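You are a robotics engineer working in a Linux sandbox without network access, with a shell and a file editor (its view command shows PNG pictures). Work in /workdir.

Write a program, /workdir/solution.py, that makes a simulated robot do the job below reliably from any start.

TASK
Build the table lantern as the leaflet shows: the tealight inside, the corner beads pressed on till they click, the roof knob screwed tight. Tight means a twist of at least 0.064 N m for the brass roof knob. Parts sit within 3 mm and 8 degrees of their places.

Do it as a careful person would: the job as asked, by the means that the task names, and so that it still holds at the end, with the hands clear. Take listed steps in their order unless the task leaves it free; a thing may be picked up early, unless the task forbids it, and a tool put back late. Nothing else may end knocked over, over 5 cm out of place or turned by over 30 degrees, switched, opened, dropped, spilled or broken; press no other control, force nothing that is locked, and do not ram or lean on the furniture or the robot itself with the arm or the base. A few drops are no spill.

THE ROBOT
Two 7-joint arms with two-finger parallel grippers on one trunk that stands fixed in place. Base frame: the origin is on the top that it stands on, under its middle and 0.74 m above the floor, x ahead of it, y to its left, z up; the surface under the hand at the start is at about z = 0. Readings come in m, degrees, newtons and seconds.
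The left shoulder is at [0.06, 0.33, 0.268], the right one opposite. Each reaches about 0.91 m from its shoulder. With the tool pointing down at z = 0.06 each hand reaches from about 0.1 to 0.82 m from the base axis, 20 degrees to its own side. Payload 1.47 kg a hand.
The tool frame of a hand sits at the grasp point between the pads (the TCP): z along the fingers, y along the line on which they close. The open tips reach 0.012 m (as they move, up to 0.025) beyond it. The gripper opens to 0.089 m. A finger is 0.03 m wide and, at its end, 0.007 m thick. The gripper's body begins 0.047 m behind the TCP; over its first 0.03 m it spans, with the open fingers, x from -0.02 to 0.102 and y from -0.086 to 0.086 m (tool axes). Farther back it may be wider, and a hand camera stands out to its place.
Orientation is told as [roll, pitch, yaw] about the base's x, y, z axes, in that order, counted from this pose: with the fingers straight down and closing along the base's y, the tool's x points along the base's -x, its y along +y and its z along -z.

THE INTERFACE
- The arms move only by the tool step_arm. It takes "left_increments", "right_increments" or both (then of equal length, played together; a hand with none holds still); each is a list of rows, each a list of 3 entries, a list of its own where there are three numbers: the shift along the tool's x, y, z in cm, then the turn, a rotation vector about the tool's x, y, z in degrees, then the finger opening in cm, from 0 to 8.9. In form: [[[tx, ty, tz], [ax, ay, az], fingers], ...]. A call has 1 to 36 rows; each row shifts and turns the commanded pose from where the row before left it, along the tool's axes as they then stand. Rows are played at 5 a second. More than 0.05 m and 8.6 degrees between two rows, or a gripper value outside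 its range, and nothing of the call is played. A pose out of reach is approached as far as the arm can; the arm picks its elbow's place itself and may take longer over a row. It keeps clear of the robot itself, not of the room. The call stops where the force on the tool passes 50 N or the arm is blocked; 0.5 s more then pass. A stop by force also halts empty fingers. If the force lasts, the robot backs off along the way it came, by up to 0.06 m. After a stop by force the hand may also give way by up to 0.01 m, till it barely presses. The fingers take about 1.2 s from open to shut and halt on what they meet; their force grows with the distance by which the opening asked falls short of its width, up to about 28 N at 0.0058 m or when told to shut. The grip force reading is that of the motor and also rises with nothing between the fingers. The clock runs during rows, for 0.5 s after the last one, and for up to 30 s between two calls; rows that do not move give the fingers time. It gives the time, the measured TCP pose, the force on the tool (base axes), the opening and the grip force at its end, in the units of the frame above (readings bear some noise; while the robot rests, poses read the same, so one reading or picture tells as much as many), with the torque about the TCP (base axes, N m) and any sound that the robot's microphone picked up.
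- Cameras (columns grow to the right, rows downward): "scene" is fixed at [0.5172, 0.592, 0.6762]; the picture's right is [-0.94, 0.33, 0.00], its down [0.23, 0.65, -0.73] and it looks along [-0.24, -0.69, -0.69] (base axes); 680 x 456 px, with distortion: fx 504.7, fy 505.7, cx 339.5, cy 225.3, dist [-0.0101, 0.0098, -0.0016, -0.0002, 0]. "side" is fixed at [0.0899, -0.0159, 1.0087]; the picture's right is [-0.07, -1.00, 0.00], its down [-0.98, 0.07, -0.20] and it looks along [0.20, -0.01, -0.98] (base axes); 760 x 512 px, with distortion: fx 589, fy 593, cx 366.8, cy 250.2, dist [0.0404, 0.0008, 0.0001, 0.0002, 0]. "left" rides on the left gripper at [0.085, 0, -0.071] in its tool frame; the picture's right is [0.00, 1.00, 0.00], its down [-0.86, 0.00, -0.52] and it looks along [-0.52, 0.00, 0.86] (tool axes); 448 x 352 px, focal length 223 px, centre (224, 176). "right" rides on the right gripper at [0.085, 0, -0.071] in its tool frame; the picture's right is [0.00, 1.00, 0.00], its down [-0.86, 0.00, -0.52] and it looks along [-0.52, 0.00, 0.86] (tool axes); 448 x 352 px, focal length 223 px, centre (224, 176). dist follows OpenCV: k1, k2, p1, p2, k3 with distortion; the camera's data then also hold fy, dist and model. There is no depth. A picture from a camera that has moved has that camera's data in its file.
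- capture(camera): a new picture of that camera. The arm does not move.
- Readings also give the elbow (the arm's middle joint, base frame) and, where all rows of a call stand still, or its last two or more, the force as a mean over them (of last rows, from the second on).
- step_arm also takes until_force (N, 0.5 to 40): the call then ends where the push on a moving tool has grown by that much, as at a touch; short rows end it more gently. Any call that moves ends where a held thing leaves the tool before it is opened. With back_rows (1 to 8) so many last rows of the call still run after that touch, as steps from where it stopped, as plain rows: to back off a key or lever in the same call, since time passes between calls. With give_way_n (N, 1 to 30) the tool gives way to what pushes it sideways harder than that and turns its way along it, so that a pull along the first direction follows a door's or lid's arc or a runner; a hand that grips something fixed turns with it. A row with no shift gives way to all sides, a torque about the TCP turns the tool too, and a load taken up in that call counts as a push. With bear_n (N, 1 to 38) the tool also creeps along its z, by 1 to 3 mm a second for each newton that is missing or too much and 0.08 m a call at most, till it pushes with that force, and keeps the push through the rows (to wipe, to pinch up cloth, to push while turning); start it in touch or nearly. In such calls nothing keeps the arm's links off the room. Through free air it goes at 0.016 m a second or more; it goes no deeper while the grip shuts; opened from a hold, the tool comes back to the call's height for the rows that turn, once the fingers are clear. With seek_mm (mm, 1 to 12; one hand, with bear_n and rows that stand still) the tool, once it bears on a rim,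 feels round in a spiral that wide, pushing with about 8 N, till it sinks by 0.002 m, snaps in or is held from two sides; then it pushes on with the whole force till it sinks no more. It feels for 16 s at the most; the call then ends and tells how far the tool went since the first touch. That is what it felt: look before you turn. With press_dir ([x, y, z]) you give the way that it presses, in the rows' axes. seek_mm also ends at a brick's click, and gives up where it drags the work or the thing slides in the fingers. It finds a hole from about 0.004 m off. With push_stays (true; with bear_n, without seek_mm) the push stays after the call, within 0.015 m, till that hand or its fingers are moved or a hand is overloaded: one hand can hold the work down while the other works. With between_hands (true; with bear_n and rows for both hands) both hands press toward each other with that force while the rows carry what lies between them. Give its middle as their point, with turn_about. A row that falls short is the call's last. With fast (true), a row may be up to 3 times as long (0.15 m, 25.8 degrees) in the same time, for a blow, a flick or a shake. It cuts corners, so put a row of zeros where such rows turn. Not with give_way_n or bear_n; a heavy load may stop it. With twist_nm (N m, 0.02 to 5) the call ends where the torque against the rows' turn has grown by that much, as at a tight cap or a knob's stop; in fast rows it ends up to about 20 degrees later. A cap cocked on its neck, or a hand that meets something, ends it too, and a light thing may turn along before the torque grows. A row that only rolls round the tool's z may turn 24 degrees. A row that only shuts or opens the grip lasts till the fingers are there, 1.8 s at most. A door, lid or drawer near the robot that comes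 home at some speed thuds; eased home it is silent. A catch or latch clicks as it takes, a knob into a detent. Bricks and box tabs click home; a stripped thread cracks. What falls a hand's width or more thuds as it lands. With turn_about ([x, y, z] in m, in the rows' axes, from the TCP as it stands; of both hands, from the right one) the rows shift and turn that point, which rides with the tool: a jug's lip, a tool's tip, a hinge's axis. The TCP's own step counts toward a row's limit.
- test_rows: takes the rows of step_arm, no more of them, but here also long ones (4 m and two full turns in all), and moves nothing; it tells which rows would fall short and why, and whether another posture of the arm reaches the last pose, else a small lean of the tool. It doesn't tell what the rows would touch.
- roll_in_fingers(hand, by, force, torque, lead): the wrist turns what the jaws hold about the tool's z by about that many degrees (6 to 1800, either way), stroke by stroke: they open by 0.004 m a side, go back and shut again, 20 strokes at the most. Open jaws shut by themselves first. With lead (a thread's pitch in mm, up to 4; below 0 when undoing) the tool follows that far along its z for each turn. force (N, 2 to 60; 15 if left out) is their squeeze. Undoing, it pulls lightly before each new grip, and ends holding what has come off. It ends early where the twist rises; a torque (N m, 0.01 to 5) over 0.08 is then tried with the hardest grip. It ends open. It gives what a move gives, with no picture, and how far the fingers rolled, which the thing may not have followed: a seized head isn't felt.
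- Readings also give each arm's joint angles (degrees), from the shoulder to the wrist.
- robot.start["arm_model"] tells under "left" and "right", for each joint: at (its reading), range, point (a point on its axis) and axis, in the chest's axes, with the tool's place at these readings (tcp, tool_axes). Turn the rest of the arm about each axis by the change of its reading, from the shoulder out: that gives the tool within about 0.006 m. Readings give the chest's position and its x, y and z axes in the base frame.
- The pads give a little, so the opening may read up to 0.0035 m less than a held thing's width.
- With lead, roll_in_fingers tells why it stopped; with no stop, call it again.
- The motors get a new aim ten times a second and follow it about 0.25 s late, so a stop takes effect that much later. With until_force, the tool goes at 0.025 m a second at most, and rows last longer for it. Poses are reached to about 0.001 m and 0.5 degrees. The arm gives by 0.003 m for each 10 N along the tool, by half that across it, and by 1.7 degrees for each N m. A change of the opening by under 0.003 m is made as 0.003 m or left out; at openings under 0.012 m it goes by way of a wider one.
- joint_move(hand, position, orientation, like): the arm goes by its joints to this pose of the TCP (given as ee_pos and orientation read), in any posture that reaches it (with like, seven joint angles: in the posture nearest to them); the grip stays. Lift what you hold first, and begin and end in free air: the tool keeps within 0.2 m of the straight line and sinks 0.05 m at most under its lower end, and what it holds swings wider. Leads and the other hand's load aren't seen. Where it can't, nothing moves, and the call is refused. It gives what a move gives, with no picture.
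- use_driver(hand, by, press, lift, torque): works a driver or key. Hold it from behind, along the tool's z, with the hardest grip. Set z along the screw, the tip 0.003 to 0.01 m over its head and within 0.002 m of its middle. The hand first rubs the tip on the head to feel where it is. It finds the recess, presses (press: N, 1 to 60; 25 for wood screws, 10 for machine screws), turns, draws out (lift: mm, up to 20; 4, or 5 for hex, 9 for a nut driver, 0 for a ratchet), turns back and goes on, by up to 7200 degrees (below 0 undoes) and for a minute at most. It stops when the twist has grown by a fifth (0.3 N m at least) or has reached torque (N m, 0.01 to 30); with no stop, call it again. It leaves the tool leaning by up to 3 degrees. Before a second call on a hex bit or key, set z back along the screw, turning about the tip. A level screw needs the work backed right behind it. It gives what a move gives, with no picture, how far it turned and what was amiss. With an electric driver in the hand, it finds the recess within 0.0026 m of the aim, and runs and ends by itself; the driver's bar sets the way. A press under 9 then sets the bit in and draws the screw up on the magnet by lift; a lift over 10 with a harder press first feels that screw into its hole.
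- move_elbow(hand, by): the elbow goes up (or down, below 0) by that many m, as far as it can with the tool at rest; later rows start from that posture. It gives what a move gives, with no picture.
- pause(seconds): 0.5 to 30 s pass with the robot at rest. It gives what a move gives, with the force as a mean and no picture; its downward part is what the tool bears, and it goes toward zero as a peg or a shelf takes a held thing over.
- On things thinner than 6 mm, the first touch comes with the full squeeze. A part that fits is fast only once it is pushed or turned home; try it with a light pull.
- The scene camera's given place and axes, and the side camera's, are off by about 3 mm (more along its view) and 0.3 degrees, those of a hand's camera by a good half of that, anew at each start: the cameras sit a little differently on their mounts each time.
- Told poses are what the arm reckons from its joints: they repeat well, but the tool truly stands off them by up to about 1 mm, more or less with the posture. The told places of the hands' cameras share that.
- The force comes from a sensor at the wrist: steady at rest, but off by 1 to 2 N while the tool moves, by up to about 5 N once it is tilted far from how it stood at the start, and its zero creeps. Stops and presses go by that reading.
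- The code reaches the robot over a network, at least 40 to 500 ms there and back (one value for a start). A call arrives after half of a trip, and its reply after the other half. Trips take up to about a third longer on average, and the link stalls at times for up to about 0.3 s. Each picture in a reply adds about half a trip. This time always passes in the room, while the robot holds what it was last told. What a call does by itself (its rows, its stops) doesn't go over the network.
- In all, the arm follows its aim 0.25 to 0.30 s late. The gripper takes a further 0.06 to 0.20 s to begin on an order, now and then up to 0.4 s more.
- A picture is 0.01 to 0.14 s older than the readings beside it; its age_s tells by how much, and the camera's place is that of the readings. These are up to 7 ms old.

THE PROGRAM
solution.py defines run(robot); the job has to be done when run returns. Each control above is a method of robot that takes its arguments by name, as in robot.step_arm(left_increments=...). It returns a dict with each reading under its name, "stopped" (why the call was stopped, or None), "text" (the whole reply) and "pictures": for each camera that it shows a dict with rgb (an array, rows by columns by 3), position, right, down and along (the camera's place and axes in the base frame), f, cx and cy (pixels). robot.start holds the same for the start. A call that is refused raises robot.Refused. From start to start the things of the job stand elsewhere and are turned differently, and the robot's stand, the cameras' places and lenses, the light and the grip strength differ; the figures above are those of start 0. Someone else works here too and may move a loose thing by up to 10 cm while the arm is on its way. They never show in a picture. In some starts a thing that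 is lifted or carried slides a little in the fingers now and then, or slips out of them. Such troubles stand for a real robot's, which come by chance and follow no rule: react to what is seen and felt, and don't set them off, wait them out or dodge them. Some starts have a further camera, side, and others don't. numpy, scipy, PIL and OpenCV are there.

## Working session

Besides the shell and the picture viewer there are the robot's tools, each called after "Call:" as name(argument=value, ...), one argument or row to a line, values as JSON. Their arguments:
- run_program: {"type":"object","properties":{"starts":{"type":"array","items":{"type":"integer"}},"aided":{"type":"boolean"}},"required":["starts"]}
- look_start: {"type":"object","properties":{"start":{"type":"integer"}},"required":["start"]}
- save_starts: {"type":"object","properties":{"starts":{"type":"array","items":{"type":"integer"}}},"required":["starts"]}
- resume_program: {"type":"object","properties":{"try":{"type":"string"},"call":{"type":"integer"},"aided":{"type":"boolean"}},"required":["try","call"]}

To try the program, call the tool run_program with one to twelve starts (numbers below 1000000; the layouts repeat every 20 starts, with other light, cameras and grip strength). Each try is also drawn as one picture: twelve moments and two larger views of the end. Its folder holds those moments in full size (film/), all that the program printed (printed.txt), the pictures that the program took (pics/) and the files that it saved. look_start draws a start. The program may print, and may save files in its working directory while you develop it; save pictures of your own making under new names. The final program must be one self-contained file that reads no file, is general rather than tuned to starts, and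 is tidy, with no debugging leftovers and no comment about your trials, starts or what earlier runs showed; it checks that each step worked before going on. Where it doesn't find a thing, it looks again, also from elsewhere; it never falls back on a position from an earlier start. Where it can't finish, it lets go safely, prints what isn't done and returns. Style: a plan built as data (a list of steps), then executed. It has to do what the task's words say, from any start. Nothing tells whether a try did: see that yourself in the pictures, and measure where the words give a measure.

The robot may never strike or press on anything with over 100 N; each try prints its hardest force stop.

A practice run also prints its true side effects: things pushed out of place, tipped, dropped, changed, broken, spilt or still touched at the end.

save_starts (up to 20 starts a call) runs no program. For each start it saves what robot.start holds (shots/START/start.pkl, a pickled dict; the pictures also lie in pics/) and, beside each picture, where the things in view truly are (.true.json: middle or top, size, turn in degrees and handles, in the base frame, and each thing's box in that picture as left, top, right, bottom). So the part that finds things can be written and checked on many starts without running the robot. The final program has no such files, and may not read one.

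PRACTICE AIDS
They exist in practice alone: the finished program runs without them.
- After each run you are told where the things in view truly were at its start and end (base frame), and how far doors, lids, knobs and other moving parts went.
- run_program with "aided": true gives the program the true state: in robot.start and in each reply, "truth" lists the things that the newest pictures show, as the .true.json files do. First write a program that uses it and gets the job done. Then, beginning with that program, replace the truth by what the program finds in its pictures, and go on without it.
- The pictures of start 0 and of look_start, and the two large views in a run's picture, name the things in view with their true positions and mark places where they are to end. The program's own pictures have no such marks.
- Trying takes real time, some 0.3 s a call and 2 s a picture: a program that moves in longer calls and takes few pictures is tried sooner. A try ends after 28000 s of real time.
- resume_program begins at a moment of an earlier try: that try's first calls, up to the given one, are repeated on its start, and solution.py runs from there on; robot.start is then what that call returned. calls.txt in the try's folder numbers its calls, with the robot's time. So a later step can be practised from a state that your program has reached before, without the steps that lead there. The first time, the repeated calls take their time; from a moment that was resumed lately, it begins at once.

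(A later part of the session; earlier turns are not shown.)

```bash
cd /workdir && wc -l src/*.py && cat mk.sh mkx.sh
```

```text
  199 src/a_base.py
  141 src/b_hand.py
  224 src/c_view.py
  218 src/d_parts.py
  138 src/e_find.py
  238 src/f_bench.py
  678 src/g_job.py
 1836 total
#!/bin/bash
cd /workdir; if [ "$1" = final ]; then cat src/[a-g]_*.py > solution.py; else cat src/[a-g]_*.py dev.py > solution.py; fi; python -c "exec(open('solution.py').read().replace(\"open('log.txt','w')\",'None'))"
#!/bin/bash
# mkx.sh 'MODES' 'PHASES' SEED
cd /workdir; cat src/[a-g]_*.py dev.py x4.py > solution.py; echo "MODES,PHASES,SEED=$1,$2,$3" >> solution.py; python -c "exec(open('solution.py').read().replace(\"open('log.txt','w')\",'None'))"
```

```bash
cd /workdir && cat src/a_base.py src/b_hand.py
```

```text
"""Builds the table lantern as its leaflet shows.

Lengths are in millimetres and angles in degrees, in the robot's base frame.
"""
import contextlib
import copy
import functools
import itertools
from collections.abc import Callable
from dataclasses import dataclass, replace

import cv2
import numpy as np
from scipy.spatial.transform import Rotation

# ---------------------------------------------------------------- geometry

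UP = np.array([0.0, 0.0, 1.0])
TOOL_DOWN = np.diag([-1.0, 1.0, -1.0])


class Trouble(Exception):
    """A step did not work out as planned."""


class Missing(Trouble):
    """A part is not where it was."""

    def __init__(self, part):
        super().__init__(f"the {part.kind.name} is not where it was")
        self.part = part


class Crowded(Trouble):
    """No hand can get at any of some parts."""

    def __init__(self, parts):
        super().__init__(f"the {parts[0].kind.name} is out of reach")
        self.parts = parts


class GiveUp(Trouble):
    """Trying again will not help."""


def vec(*values):
    return np.array(values, float)


def norm(v):
    return float(np.linalg.norm(v))


def least(options):
    """The option whose first entry, its cost, is the least."""
    return min(options, key=lambda option: option[0])


def lattice(xs, ys, zs):
    return np.stack(np.meshgrid(xs, ys, zs), -1).reshape(-1, 3).astype(float)


def rot(turn):
    """The rotation matrix of a rotation vector."""
    return cv2.Rodrigues(np.radians(np.asarray(turn, float)))[0]


def turn_of(R):
    """The rotation vector of a rotation matrix that turns by less than half a turn."""
    sine = vec(R[2, 1] - R[1, 2], R[0, 2] - R[2, 0], R[1, 0] - R[0, 1]) / 2
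    return sine / max(norm(sine), 1e-12) * np.degrees(np.arctan2(norm(sine), (np.trace(R) - 1) / 2))


def rz(angle):
    c, s = np.cos(np.radians(angle)), np.sin(np.radians(angle))
    return np.array([[c, -s, 0], [s, c, 0], [0, 0, 1]])


def heading(v):
    return float(np.degrees(np.arctan2(v[1], v[0])))


def wrap(angle, period=360):
    return (angle + period / 2) % period - period / 2


class Pose:
    """A place p and axes R; a @ b chains two poses."""

    def __init__(self, p=(0, 0, 0), R=None):
        self.p = np.array(p, float)
        self.R = np.eye(3) if R is None else R

    def __matmul__(self, other):
        return Pose(self.at(other.p), self.R @ other.R)

    def at(self, points):
        return np.asarray(points, float) @ self.R.T + self.p

    def inverse(self):
        return Pose(-self.R.T @ self.p, self.R.T)

    def shifted(self, by):
        return Pose(self.p + by, self.R)

    def at_height(self, z):
        return Pose((self.p[0], self.p[1], z), self.R)

    def nudged(self, six):
        """Shifted along and turned about its own axes."""
        return self @ Pose(six[:3], rot(six[3:]))

    def near(self, other, shift, turn):
        cosine = (np.trace(self.R.T @ other.R) - 1) / 2
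        return norm(self.p - other.p) <= shift and cosine >= np.cos(np.radians(turn))

    @property
    def yaw(self):
        return heading(self.R[:, 1]) - 90

    @property
    def lean(self):
        return np.degrees(np.arccos(np.clip(self.R[2, 2], -1, 1)))


def upright(x, y, z=0.0, yaw=0.0):
    return Pose((x, y, z), rz(yaw))


def tool_down(x, y, z, yaw):
    return Pose((x, y, z), rz(yaw) @ TOOL_DOWN)


# A solid is an array of boxes; each box is its middle, its three axes and its half sizes.

def box(xs, ys, zs):
    ends = np.array([xs, ys, zs], float)
    return np.vstack([ends.mean(1), np.eye(3), abs(ends[:, 1] - ends[:, 0]) / 2])[None]


def column(radius, zs):
    slab = box((-.97 * radius, .97 * radius), (-.45 * radius, .45 * radius), zs)
    return around(slab, 4, 45)


def placed(rows, pose):
    """Boxes or edges taken to a pose: the first row is a point, all but the last are directions."""
    rows = rows.copy()
    rows[:, :-1] = rows[:, :-1] @ pose.R.T
    rows[:, 0] += pose.p
    return rows


def around(rows, count=4, step=90):
    return np.concatenate([placed(rows, upright(0, 0, 0, step * k)) for k in range(count)])


def corners(block):
    return block[0] + (lattice((-1, 1), (-1, 1), (-1, 1)) * block[4]) @ block[1:4]


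def heights(solid):
    """How low and how high each box reaches."""
    reach = (abs(solid[:, 1:4, 2]) * solid[:, 4]).sum(1)
    return solid[:, 0, 2] - reach, solid[:, 0, 2] + reach


def gap(solid, other):
    """The gap between two solids, below zero where they overlap."""
    a, b = np.broadcast_arrays(solid[:, None], other[None])
    ways = np.cross(a[:, :, 1:4, None], b[:, :, None, 1:4]).reshape(*a.shape[:2], 9, 3)
    ways = np.concatenate([a[:, :, 1:4], b[:, :, 1:4], ways], 2)
    length = np.linalg.norm(ways, axis=3)
    apart = abs(ways @ (b - a)[:, :, 0, :, None])
    for c in (a, b):
        apart -= abs(ways @ c[:, :, 1:4].swapaxes(2, 3)) @ c[:, :, 4, :, None]
    return np.where(length > .01, apart[..., 0] / np.maximum(length, .01), -np.inf).max(2).min(initial=np.inf)


def grown(solid, by):
    solid = solid.copy()
    solid[:, 4] += by
    return solid


def inside(points, solid):
    local = np.einsum("bij,pbj->pbi", solid[:, 1:4], points[:, None] - solid[:, 0])
    return (abs(local) < solid[:, 4]).all(2).any(1)


def hidden(points, eye, solid):
    """Which points the solid hides from the eye."""
    axes, half = solid[:, 1:4], solid[:, 4]
    start = np.einsum("bij,bj->bi", axes, eye - solid[:, 0])
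    way = np.einsum("bij,pj->pbi", axes, points - eye) + 1e-9
    a, b = (-half - start) / way, (half - start) / way
    enter, leave = np.minimum(a, b).max(2), np.maximum(a, b).min(2)
    short_of_point = 1 - 3 / np.linalg.norm(points - eye, axis=1)[:, None]
    return ((enter < leave) & (leave > 0) & (enter < short_of_point)).any(1)


# ---------------------------------------------------------------- the hands

OPEN, PAD, CAMERA = 88.9, 18.0, vec(85, 0, -71)
ROW_SHIFT, ROW_TURN, MOST_ROWS = 48.0, 8.3, 36
SCATTER, TRUST = vec(.7, .7, .7, .4, .4, .4), vec(.25, .25, .25, .08, .08, .08)
SHOULDER_Z, TOOL_LENGTH, WRIST_OFFSET, SPAN = 268.0, 247.0, 76.0, (114.0, 641.0)


def tilt_of(tool):
    return 180 - tool.lean


def tip_reach(opening):
    """How far the finger tips reach beyond the TCP; they swing forward as they close."""
    return np.sqrt(55.0 ** 2 - ((opening - 18) / 2) ** 2) - 30


def fingers(opening):
    tip, half = tip_reach(opening), opening / 2
    return around(np.concatenate([box((-16, 16), (half, half + 7.5), (tip - 22, tip)),
                                  box((-16, 16), (half, half + 14), (tip - 42, tip - 22)),
                                  box((-18, 18), (max(half - 8, .7 * half), half + 28), (tip - 58, tip - 42)),
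                                  box((-18, 18), (.6 * half, .25 * opening + 65), (-85, tip - 58))]), 2, 180)


def gripper(opening):
    """The gripper with its camera as a solid in the tool's frame."""
    return np.concatenate([fingers(opening),
                           box((-24, 24), (-52, 52), (-85, -47)),
                           box((-36, 36), (-55, 55), (-130, -85)),
                           box((-45, 45), (-55, 55), (-300, -130)),
                           box((-62, -35), (-18, 18), (-122, -80)),
                           box((68, 103), (-20, 20), (-110, -58))])


@functools.cache
def hull(opening):
    """Points just outside the gripper's corners."""
    return np.concatenate([corners(block) for block in grown(gripper(opening), 4)])


class Hand:
    """One arm with its gripper and camera. Its aim is the pose that was last commanded."""

    def __init__(self, robot, side):
        self.robot, self.side = robot, side
        self.sign = 1 if side == "left" else -1
        self.shoulder = vec(60, 330 * self.sign, SHOULDER_Z)
        self.mount, self.calibrated, self.heard, self.held = np.zeros(6), False, "", None
        self.barred = []    # poses that have turned out to be beyond it
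        self.read(robot.start)
        self.aim, self.grip = self.pose, min(self.width, OPEN)

    def read(self, reply):
        roll, pitch, yaw = reply[self.side + "_orientation"]
        self.pose = Pose(1000 * np.array(reply[self.side + "_ee_pos"]),
                         rz(yaw) @ rot((0, pitch, 0)) @ rot((roll, 0, 0)) @ TOOL_DOWN)
        self.width = 1000 * reply[self.side + "_width"]
        self.twist = reply[self.side + "_ft_torque"][2]
        self.joints = reply[self.side + "_joint angles"]
        self.elbow = 1000 * np.array(reply[self.side + "_elbow"])
        self.heard += str(reply.get("heard", ""))
        self.reply = reply

    def wrist(self, pose):
        """The angle of the last joint at a pose, with the elbow straight up."""
        return wrap(self.sign * (pose.yaw - heading(pose.p - self.shoulder)) - 180)

    def margin(self, pose):
        """How far a pose lies within the arm's reach."""
        axis = pose.R[:, 2]
        out = pose.p - TOOL_LENGTH * axis - self.shoulder
        across = out - axis * (out @ axis)
        span = norm(out - WRIST_OFFSET * across / norm(across))
        beside_shoulder = norm((pose.p - 200 * axis - self.shoulder)[:2])
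        return min(span - SPAN[0], SPAN[1] - span, beside_shoulder - 172)

    def polar(self, pose, wrist):
        """A pose as numbers that blend into a path round the shoulder, short of the wrist's stop."""
        out = pose.p - self.shoulder
        yaw = heading(out) + self.sign * (wrist + 180)
        return np.r_[norm(out[:2]), heading(out), out[2], yaw, turn_of(rz(-yaw) @ pose.R @ TOOL_DOWN)]

    def from_polar(self, radius, bearing, height, yaw, *tilt):
        return Pose(self.shoulder + rz(bearing) @ (radius, 0, height), rz(yaw) @ rot(tilt) @ TOOL_DOWN)

    def path(self, way, shift=ROW_SHIFT):
        """The poses, one to a row, that lead from the aim through those of a way."""
        wrist = self.joints[6] + wrap(self.wrist(self.aim) - self.joints[6])
        a, poses = self.polar(self.aim, wrist), []
        for pose in way:
            turn = wrap(self.wrist(pose) - wrist)
            wrist = wrist + turn if abs(turn) < 20 else self.wrist(pose)
            b = self.polar(pose, wrist)
            length = norm((b - a)[:3] * (1, np.radians(max(a[0], b[0])), 1))
            count = int(np.ceil(max(1, length / shift, (abs(b[3] - a[3]) + norm((b - a)[4:])) / ROW_TURN)))
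            poses += [self.from_polar(*c) for c in np.linspace(a, b, count + 1)[1:]]
            a = b
        return poses

    def rows(self, poses):
        steps = [a.inverse() @ b for a, b in zip([self.aim] + poses, poses)]
        return [[(step.p / 10).tolist(), np.round(turn_of(step.R), 6).tolist(), self.grip / 10] for step in steps]

    def reaches(self, way):
        poses = self.path(way)
        rows = self.rows(poses[::-1 - len(poses) // MOST_ROWS][::-1])
        return "every row is in reach" in self.robot.test_rows(**{self.side + "_increments": rows})["text"]

    def move(self, *way, grip=None, shift=ROW_SHIFT, rest=0, **options):
        """Goes through the poses; gives why the arm stopped early, or None."""
        self.grip = self.grip if grip is None else float(np.clip(grip, 0, OPEN))
        poses = self.path(way or [self.aim], shift)
        poses += poses[-1:] * rest
        if "until_force" in options:    # a tilted tool feels its own weight as it moves
            options["until_force"] += tilt_of(self.aim) / 6
        rows, stopped = self.rows(poses), None
        while rows and not stopped:
            self.read(self.robot.step_arm(**{self.side + "_increments": rows[:MOST_ROWS]}, **options))
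            rows, stopped = rows[MOST_ROWS:], self.reply["stopped"]
        aim = poses[-1]
        if stopped:
            aim = min(self.path(way or [self.aim], .3), key=lambda pose: norm(pose.p - self.pose.p))
        if aim.near(self.pose, 10, 10):
            miss = aim.inverse() @ self.pose
            miss = np.r_[miss.p, turn_of(miss.R)]
            self.aim = aim.nudged(miss - np.clip(miss, -SCATTER, SCATTER) * (1 - TRUST * bool(way)))
        else:
            self.aim = self.pose
        return stopped

    def do(self, control, **arguments):
        """Uses one of the robot's own controls on this hand; gives why it stopped."""
        self.read(getattr(self.robot, control)(hand=self.side, **arguments))
        self.aim = self.pose
        return self.reply["stopped"]

    def look(self):
        return View(self, self.robot.capture(camera=self.side)["pictures"][self.side])
```

```bash
cd /workdir && cat src/c_view.py src/d_parts.py
```

```text
# ---------------------------------------------------------------- measuring by edges

# An edge sample is a point, its direction with the thing's inside to the left, and a tint:
# the mix of red, green and blue in which the inside is the brighter. A mix that sums to 0 is a hue, in light or shade.
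ANY, REDDER, YELLOWER, WHITER = (0, 0, 0), (1, 0, 0), (0, 0, -1), (.5, 0, .5)
BRASSY, COPPERY, LESS_GREEN = (1, 0, -1), (1, -1, 0), (2, -3, 1)


def line(a, b, tint, step=3.0):
    a, b = vec(*a), vec(*b)
    count = max(2, int(norm(b - a) / step))
    points = a + (np.arange(count)[:, None] + .5) / count * (b - a)
    return np.stack(np.broadcast_arrays(points, (b - a) / norm(b - a), vec(*tint)), 1)


def ring(middle, radius, tint, count=24, axes=np.eye(3)):
    angles = np.arange(count) * 2 * np.pi / count
    out = np.stack([np.cos(angles), np.sin(angles), 0 * angles], 1)
    return np.stack(np.broadcast_arrays(vec(*middle) + radius * out @ axes.T,
                                        np.cross(UP, out) @ axes.T, vec(*tint)), 1)


def square(half, z, tint, trim=1.0, step=3.0):
    return around(line((half, trim - half, z), (half, half - trim, z), tint, step))


def hole(edges):
    return edges * vec(1, -1, 1)[:, None]


def flanks(eye, x, y, radius, zs, tint, step=4.0):
    """The two sides of an upright cylinder as the eye sees it."""
    across = rz(heading(eye - (x, y, 0)))[:, 1] * radius
    low, high = vec(x, y, zs[0]), vec(x, y, zs[1])
    return np.concatenate([line(low + across, high + across, tint, step),
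                           line(high - across, low - across, tint, step)])


def drum(eye, radius, height, tint):
    """The outline of an upright cylinder as the eye sees it."""
    top, foot = ring((0, 0, height), radius, tint, 40), ring((0, 0, 0), radius, tint, 40)
    return np.where(foot[:, :1] @ eye[:, None] > radius ** 2, foot, top)


def outline(eye, block, tint, step=3.0):
    """The edges of a box that stand out against what lies behind it."""
    middle, half, edges = block[0, 0], block[0, 4], []
    for k in range(3):
        along, first, second = np.roll(np.eye(3), -k, 0)
        for a, b in ((first, second), (second, -first), (-first, -second), (-second, first)):
            corner = middle + (a + b) * half
            facing = [(eye - corner) @ side > 0 for side in (a, b)]
            if facing[0] != facing[1]:
                reach = along * (half - 1) * (1 if facing[0] else -1)
                edges.append(line(corner - reach, corner + reach, tint, step))
    return np.concatenate(edges)


def ball(eye, middle, radius, tint):
    """The outline of a ball as the eye sees it."""
    toward = (eye - middle) / norm(eye - middle)
    across = rz(heading(toward))[:, 1]
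    return ring(middle, radius * (1 + .5 * (radius / norm(eye - middle)) ** 2), tint, 28,
                np.stack([across, np.cross(toward, across), toward], 1))


# Hue, saturation and brightness, once the table's felt has set the white balance.
COLOURS = {"felt": ((72, 160), (.1, .34), (50, 225)),
           "wood": ((28, 70), (.07, .78), (135, 999)),
           "white": ((-60, 300), (0, .22), (160, 999)),
           "copper": ((14, 33), (.5, 1), (70, 999)),
           "brass": ((30, 58), (.45, 1), (50, 999)),
           "red": ((-20, 14), (.55, 1), (50, 999)),
           "yellow": ((37, 62), (.44, 1), (90, 999)),
           "green": ((72, 150), (.35, 1), (45, 200)),
           "blue": ((200, 250), (.25, 1), (45, 999)),
           "any": ((-60, 300), (0, 1), (0, 9999))}
FELT = vec(128, 150, 123)
TABLE = lattice(np.arange(-40, 720, 4), np.arange(-680, 440, 4), 0)


def bits_of(colours):
    return sum(1 << list(COLOURS).index(name) for name in colours.split())


class View:
    """A picture of a hand's camera."""

    def __init__(self, hand, picture):
        self.hand = hand
        self.image = picture["rgb"].astype(np.float32)
        u, _, v = np.linalg.svd(np.array([picture["right"], picture["down"], picture["along"]]).T)
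        self.told = Pose(1000 * np.array(picture["position"]), u @ v)
        self.focal, self.middle = picture["f"], vec(picture["cx"] - .5, picture["cy"] - .5)
        self.tool = hand.pose
        self.fingers = placed(fingers(hand.width), hand.pose)

    def colours(self):
        """For each pixel one bit per colour; no bit on the border and on the gripper."""
        image = cv2.GaussianBlur(self.image, (3, 3), .6) + 1
        shown = np.zeros(image.shape[:2], np.uint8)
        shown[1:-18, 1:-1] = 1
        for block in self.fingers:
            cv2.fillConvexPoly(shown, cv2.convexHull(np.int32(self.pixels(corners(block)) + .5)), 0)
        spots = self.spots(TABLE)
        table = np.vstack([image[spots][shown[spots] > 0], FELT])
        greenness = table[:, 1] / table[:, 0]
        felt = np.median(table[greenness >= np.percentile(greenness, 60)], 0)
        hsv = cv2.cvtColor(np.float32(image * FELT / felt), cv2.COLOR_RGB2HSV)
        hsv[..., 0] = (hsv[..., 0] + 60) % 360 - 60
        bits = sum(((hsv >= np.transpose(limits)[0]) & (hsv <= np.transpose(limits)[1])).all(2) << bit
                   for bit, limits in enumerate(COLOURS.values()))
        bits = np.where(bits & 1, bits_of("felt any"), bits)
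        return np.where(np.median(image, 2) > 235, bits_of("wood white any"), bits) * shown

    @property
    def camera(self):
        return self.told.nudged(self.hand.mount)

    def pixels(self, points, camera=None):
        seen = (camera or self.camera).inverse().at(points)
        return self.middle + self.focal * seen[..., :2] / np.maximum(seen[..., 2:], 1)

    def spots(self, points):
        """The rows and columns of the pixels nearest to the points."""
        pixels = np.clip(self.pixels(points) + .5, 0, vec(*self.image.shape[1::-1]) - 1).astype(int)
        return pixels[..., 1], pixels[..., 0]

    def samples(self, points):
        """The picture's red, green and blue at rows of points."""
        return cv2.remap(self.image, self.pixels(points).astype(np.float32), None, cv2.INTER_LINEAR)

    def shows(self, points, colours):
        """Which points the picture shows in one of the colours, and which it shows at all."""
        bits = self.colours[self.spots(points)]
        return bits & bits_of(colours) > 0, bits > 0

    def sees(self, points, blinds=None):
        """Which points are in the picture and not behind the fingers or the blinds."""
        pixels = self.pixels(points)
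        inside = ((pixels > 3) & (pixels < vec(*self.image.shape[1::-1]) - (4, 18))).all(1)
        solid = self.fingers if blinds is None else np.concatenate([self.fingers, blinds])
        return inside & ~hidden(points, self.camera.p, solid)

    def covered(self, solid):
        """Which pixels show the solid."""
        rows, columns = self.image.shape[:2]
        rays = (lattice(np.arange(1.5, columns, 4), np.arange(1.5, rows, 4), self.focal) - (*self.middle, 0)) * 4
        return hidden(self.camera.at(rays), self.camera.p, solid).reshape(rows // 4, -1).repeat(4, 0).repeat(4, 1)

    def match(self, edges, reach):
        """For each sample the nearest strong edge: its pixel, its normal and its strength."""
        pixels = self.pixels(edges[:, 0])
        along = self.pixels(edges[:, 0] + .1 * edges[:, 1]) - pixels
        along /= np.linalg.norm(along, axis=1)[:, None] + 1e-12
        out = along[:, ::-1] * (-1, 1)
        steps = np.arange(-reach - 1, reach + 1.01, .25)
        grid = (pixels[:, None, None] + steps[:, None, None] * out[:, None, None]
                + vec(-.8, 0, .8)[:, None] * along[:, None, None]).reshape(len(edges), -1, 2)
        profile = cv2.remap(self.image, grid.astype(np.float32), None, cv2.INTER_CUBIC,
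                            borderMode=cv2.BORDER_REPLICATE).reshape(len(edges), -1, 3, 3).mean(2)
        hue, tint, steps = profile / (profile.sum(2, keepdims=True) + 30), edges[:, 2], steps[3:-3]
        fall = profile[:, :-6] - profile[:, 6:]
        right_hue = np.einsum("psc,pc->ps", hue[:, :-6] - hue[:, 6:], tint) + ~tint.any(1)[:, None]
        right_hue = np.clip(15 * cv2.dilate(right_hue, np.ones((1, 7))) - .2, 0, 1)
        strength = np.where(tint.sum(1)[:, None], np.einsum("psc,pc->ps", fall, tint),
                            .7 * np.linalg.norm(fall, axis=2) * right_hue)
        before, here, after = strength[:, :-2], strength[:, 1:-1], strength[:, 2:]
        peaks = np.where((here >= before) & (here > after), here, 0)
        best = np.arange(len(edges)), np.argmax(peaks * np.exp(-.5 * (steps[1:-1] / reach) ** 2), 1)
        bend = np.minimum(before[best] - 2 * here[best] + after[best], -1e-6)
        offset = steps[1:-1][best[1]] + np.clip((before[best] - after[best]) / bend / 8, -.25, .25)
        return pixels + offset[:, None] * out, out, peaks[best]

    def agreement(self, edges):
        """How clearly the picture has edges right at the samples, from 0 to 1."""
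        edges = edges[self.sees(edges[:, 0])]
        return np.sqrt(np.minimum(self.match(edges, 2)[2] / 40, 1)).mean() if len(edges) else 0


def fit(edges_for, pose, views, spread, reaches=(4, 3, 2, 1.5), blinds=None, mount_spread=0):
    """Lays a thing's edges on the pictures.

    Gives its pose and the share of its visible edges that are where they belong. With a
    mount_spread it also learns how the camera sits on the hand.
    """
    spread = np.r_[spread, mount_spread * vec(1, 1, 1, .1, .1, .1), .3]
    free = np.flatnonzero(spread)
    hand, x, share = views[0].hand, np.zeros(13), 0.0
    mounts = {view.hand: view.hand.mount for view in views}
    for reach in reaches:
        now, matches, visible = pose.nudged(x[:6]), [], 0
        for view in views:
            edges = edges_for(now.inverse().at(view.camera.p))
            edges = edges[view.sees(now.at(edges[:, 0]), blinds)]
            visible += len(edges)
            if len(edges):
                pixels, out, strength = view.match(placed(edges, now), reach)
                found = strength > 8
                matches.append((view, edges[found], pixels[found], out[found]))
        if sum(len(match[1]) for match in matches) < 8:
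            share = 0.0
            break

        def misses(x):
            at = pose.nudged(x[:6])
            return np.concatenate([
                ((view.pixels(at.at(edges[:, 0]), view.told.nudged(mounts[view.hand] + x[6:12])) - pixels) * out).sum(1)
                + x[12] for view, edges, pixels, out in matches])

        for _ in range(3):
            miss = misses(x)
            slope = np.stack([(misses(x + 1e-3 * np.eye(13)[k]) - miss) / 1e-3 for k in free], 1)
            weight = 2 / (1 + (4 * miss / reach) ** 2) ** 1.5
            prior = 1 / spread[free] ** 2
            x[free] -= np.linalg.solve(slope.T @ (slope * weight[:, None]) + np.diag(prior),
                                       slope.T @ (weight * miss) + prior * x[free])
        hand.mount = mounts[hand] + x[6:12]
        share = (abs(misses(x)) < .7).sum() / visible
    hand.mount = hand.mount if share > .6 else mounts[hand]
    return pose.nudged(x[:6]), share


# ---------------------------------------------------------------- the parts

# A part's frame lies in the middle of its underside, with z up.
ROD, ROD_TOP, BASE_TOP, POST_TOP, BEAD_HEIGHT = 50.0, 132.0, 18.0, 114.0, 15.0
CORNERS = [(ROD, ROD), (-ROD, ROD), (-ROD, -ROD), (ROD, -ROD)]
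SPINS = tuple(lattice(0, 0, (0, 22.5, 45, 67.5)))
TILTS, CROSSWISE = (0, -10, -20, -30, 15, 30, 40), (90, -90, 75, -75, 105, -105, 60, -60, 120, -120)


@dataclass(frozen=True)
class Grip:
    """A way to hold a sort of part."""
    tips: tuple            # where the finger tips go
    width: float           # what they meet there
    opening: float
    play: float            # how far the part can slide before it falls
    turns: tuple = (0,)    # the turns of the tool that will do
    tilts: tuple = TILTS
    inset: float = 0       # how much deeper than usual a tilted tool reaches


@dataclass(eq=False)
class Kind:
    """A sort of part. A sign is points, colours and whether the points show them; the first sign lies on the part."""
    name: str
    solid: np.ndarray
    edges: Callable
    signs: list
    grip: Grip = None      # the grip in which it is fitted
    spares: tuple = ()     # the grips in which it can be picked up when it has fallen over
    symmetry: float = 0    # the least turn that leaves it the same; 0 for a round part
    rest: float = 0        # how high it stands when it is laid out
    turns: range = range(1)    # the turns at which it is looked for
    stances: tuple = ((0, 0, 0),)   # turns that only a close look tells apart
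    alike: tuple = ((0, 0, 0),)     # turns about its middle that keep its rough shape
    motif: tuple = None    # a point of its motif that is plain when the part is upside down
    lean: float = .3       # how far it may lean where it stands
    swing: float = 2       # how much of a swing between the pads a picture can tell
    sunk: float = -1       # how deep it stands in its rack
    vivid: bool = False    # its tint stands out against anything, not just against the felt
    radius: float = 0      # of a ball, which stands on a flat that has the hole in it

    def body(self):
        """Points all through it."""
        steps = lattice(*[np.linspace(-1, 1, 4)] * 3)
        return np.vstack([block[0] + (steps * block[4]) @ block[1:4] for block in grown(self.solid, -1.5)])

    @property
    def middle(self):
        return (self.body.min(0) + self.body.max(0)) / 2

    def turned(self, pose, turn):
        """A pose turned about the part's middle."""
        return pose @ Pose(self.middle, rot(turn)) @ Pose(-self.middle)

    def edges_in_rack(self, eye):
        edges = self.edges(eye)
        return edges[edges[:, 0, 2] > self.sunk]

    def edges_anywhere(self, eye):
        return self.edges(eye) * vec(1, 1, self.vivid)[:, None]

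    def edges_at(self, pose):
        return self.edges_in_rack if abs(pose.p[2] - self.rest) < 3 and pose.lean < 10 else self.edges_anywhere


def slab(half, zs):
    return box((-half, half), (-half, half), zs)


def on_ring(radius, z, count=16):
    return ring((0, 0, z), radius, ANY, count)[:, 0]


def on_disc(radius, z):
    return np.vstack([on_ring(radius, z, 8), on_ring(radius / 2, z, 4)])


def on_square(half, z, step=20):
    return square(half, z, ANY, 0, step)[:, 0]


def base_edges(eye):
    recess = placed(hole(square(10.8, BASE_TOP, REDDER, 2.5)), upright(ROD, ROD))
    rods = [flanks(eye, x, y, 2, (30, ROD_TOP - 6), YELLOWER) for x, y in CORNERS]
    return np.concatenate([square(69, BASE_TOP, REDDER, 7), around(recess),
                           hole(ring((0, 0, BASE_TOP), 23.4, REDDER, 36))] + rods)


def post_edges(eye):
    top = np.concatenate([line((10, a, 100), (10, b, 100), ANY, 1.2) for a, b in ((-9, -3), (3, 9))])
    sides = outline(eye, POST.solid, ANY, 6)
    if eye[2] < 130:
        return sides
    return np.concatenate([around(top), hole(ring((0, 0, 100), 2.4, REDDER, 16)), sides[sides[:, 0, 2] < 99.9]])


def frame_edges(eye):
    return np.concatenate([square(64, 9, REDDER, 6), hole(square(40, 9, REDDER, 4)),
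                           around(hole(ring((ROD, ROD, 9), 2.5, REDDER, 12)))])


def roof_edges(eye):
    """An eave shows as an edge only where the slope above it faces the eye."""
    eaves = around(np.concatenate([line((46.8, -34, 9.3), (46.8, 34, 9.3), COPPERY),
                                   line((45.8, 35.8, 9.3), (35.8, 45.8, 9.3), COPPERY, 2)]))
    slope = .65 * np.cross(eaves[:, 1], UP) + .76 * UP
    return np.concatenate([eaves[((eye - eaves[:, 0]) * slope).sum(1) > 3], ring((0, 0, 51.5), 11.85, ANY)])


def panel(colour, tint, motif):
    def border(x, z):
        return np.vstack([lattice((-x, x), 0, np.linspace(20, 85, 6)), lattice(np.linspace(-30, 30, 6), 0, z)])

    def edges(eye):
        """Seen edge on, only its corners tell where it is, so they count eight times."""
        side = np.copysign(43.5, eye[0])
        every = np.concatenate([outline(eye, pane, tint, 10), line((side, -.5, 95), (side, .5, 95), ANY)])
        return np.repeat(every, np.where(every[:, 1, 1], 8 if abs(eye[1]) < .4 * norm(eye) else 0, 1), 0)

    pane = box((-43.5, 43.5), (-1.5, 1.5), (0, 95))
    spares = (*(Grip((0, 0, z), 87, OPEN, 3, (90,), CROSSWISE, 1) for z in (6, 32)), Grip((0, 0, 12), 3, 30, 20, (0,), CROSSWISE, -20))
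    return Kind(colour + " panel", pane, edges, [(border(38, 85), colour, True), (border(52, 105), colour, False)],
                Grip((0, 0, 71), 3, 30, 20), spares, symmetry=180, rest=4, turns=range(0, 180, 6),
                stances=((0, 0, 0), (4, 0, 0), (-4, 0, 0)), alike=((0, 0, 0), (0, 90, 0)), motif=motif,
                lean=2, sunk=12, vivid=True)


BASE = Kind("base", np.concatenate([slab(69, (0, BASE_TOP)), around(box((48, 52), (48, 52), (0, ROD_TOP)))]),
            base_edges,
            [(lattice((-62, -20, 20, 62), (-62, -20, 20, 62), BASE_TOP), "wood white", True),
             (on_square(77, 14), "felt", True)],
            Grip((ROD, ROD, 72), 4, 30, 0, (0, 45, 90, 135, 180, 225, 270, 315)), symmetry=90, turns=range(0, 90, 5))
DISH = Kind("dish", column(22.5, (0, 14)), lambda eye: drum(eye, 22.5, 14, BRASSY),
            [(on_disc(17, 10), "brass wood white", True), (on_ring(20, 12), "brass", True),
             (on_ring(29, 7), "felt", True)], Grip((0, 0, 6.5), 45, 62, 7), swing=.3)
TEALIGHT = Kind("tealight", column(19, (0, 17)), lambda eye: drum(eye, 19, 17, WHITER),
                [(on_disc(15, 17), "white", True), (on_ring(26, 10), "felt", True)], Grip((0, 0, 11.5), 38, 56, 5), swing=.3)
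POST = Kind("post", slab(10, (0, 100)), post_edges,
            [(lattice((-5, 5), (-5, 5), (25, 50, 75, 96)), "wood brass", True),
             (on_square(16, 100, 8), "wood brass", False)],
            Grip((0, 0, 73), 20, 36, 22, (0, 90, 180, 270)),
            tuple(Grip((0, 0, z), 20, 36, 6, (0, 90), CROSSWISE, 6) for z in (6, 34)),
            symmetry=360, rest=12, stances=SPINS, alike=SPINS)
RED, YELLOW = panel("red", (1, -1, 0), (18, 0, 63)), panel("yellow", (0, 1, -1), (0, 0, 72))
GREEN, BLUE = panel("green", (-.5, 1, -.5), (0, 0, 73)), panel("blue", (-.5, -.5, 1), (15, 0, 34))
FRAME = Kind("frame", around(box((40, 64), (-40, 64), (0, 9))), frame_edges,
             [(np.vstack([on_square(46, 9, 30), on_square(58, 9)]), "wood white", True),
              (lattice((-25, 0, 25), (-25, 0, 25), 9), "wood white", False), (on_square(72, 9), "wood white", False)],
             Grip((52, 0, 1.5), 24, 44, 7, (90, 270)), symmetry=90, rest=14, turns=range(0, 90, 5))
BEAD = Kind("bead", column(8, (0, 15)), lambda eye: ball(eye, vec(0, 0, 7), 8.5, LESS_GREEN),
            [(on_disc(5, 7), "white wood", True), (on_ring(13, 7), "felt", True)], Grip((0, 0, 1.5), 16, 32, 6, inset=4),
            swing=0, radius=8.5)
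ROOF = Kind("roof", np.concatenate([around(box((-47, 47), (-35, 35), (0, 10)), 2), slab(34, (10, 20)),
                                    slab(23, (20, 30)), column(12, (30, 50)), slab(2, (50, 58))]), roof_edges,
            [(np.vstack([on_square(39, 12), on_square(25, 25, 25)]), "copper", True), (on_square(55, 7), "felt", True)],
            Grip((0, 0, 37), 24, 44, 12, (0, 30, 60)), symmetry=90, turns=range(0, 90, 6))
KNOB = Kind("knob", column(9.5, (0, 17.5)), lambda eye: ball(eye, vec(0, 0, 8), 9.6, BRASSY),
            [(on_disc(6, 8), "brass", True), (on_ring(15, 8), "felt", True)], Grip((0, 0, 2), 19.5, 36, 6, tilts=(0,), inset=4),
            swing=0, radius=9.6)

# The posts come in a row on a dark board.
PEGS = lattice((-81, -27, 27, 81), 0, POST.rest)
BOARD = box((-104, 104), (-28.5, 28.5), (0, POST.rest))
RACK = Kind("post rack", BOARD,
            lambda eye: np.concatenate([outline(eye, BOARD, ANY, 6)]
                                       + [placed(square(10, 100, REDDER), Pose(peg)) for peg in PEGS]),
            [(np.vstack([PEGS + z * UP for z in (20, 45, 70, 95)]), "wood brass", True),
             (lattice(np.linspace(-98, 98, 9), (-21, 21), POST.rest), "felt wood white", False),
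             (np.vstack([lattice(np.linspace(-98, 98, 9), (-35, 35), 6), lattice((-111, 111), (-18, 0, 18), 6)]), "felt", True)],
            symmetry=180, turns=range(0, 180, 4))

# The leaflet leans away from its lower edge.
LEAN = Pose(R=rot((0, -60, 0)))
LEAFLET = Kind("leaflet", placed(box((0, 297), (-210, 210), (-6, 0)), LEAN),
               lambda eye: placed(outline(LEAN.inverse().at(eye), box((0, 297), (-210, 210), (-1, 0)), WHITER, 10), LEAN),
               [(LEAN.at(np.vstack([lattice(8, np.linspace(-200, 200, 21), 0), lattice((40, 80), (-200, 200), 0)])),
                 "white wood", True), (lattice(-6, np.linspace(-200, 200, 21), 0), "white wood", False),
                (LEAN.at(lattice((10, 30, 50), (-220, 220), 0)), "felt", True)], symmetry=360, turns=range(-12, 13, 2))


@dataclass(eq=False)
class Part:
    kind: Kind
    pose: Pose
    hole: np.ndarray = None    # the way that a ball's hole faces, unless it is underneath

    @property
    def solid(self):
        return placed(self.kind.solid, self.pose)

    def edges(self, eye):
        return placed(self.kind.edges(self.pose.inverse().at(eye)), self.pose)


@dataclass(eq=False)
class Load(Part):
    """A part between the fingers; its pose is in the tool's frame."""
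    grip: Grip = None
    taken: Pose = None    # its pose when the fingers shut on it
    origin: Pose = None   # where it stood before
    ready: bool = True    # it is held so that it can be fitted


def solid_of(parts):
    return np.concatenate([np.zeros((0, 5, 3))] + [part.solid for part in parts])


def edges_of(parts, among):
    """The edges of some parts of an assembly, without those that later parts cover."""
    def edges(eye):
        each = [part.edges(eye) for part in parts]
        covers = [grown(solid_of(among[among.index(part) + 1:]), 1.5) for part in parts]
        return np.concatenate([own[~inside(own[:, 0], cover)] for own, cover in zip(each, covers)])
    return edges
```

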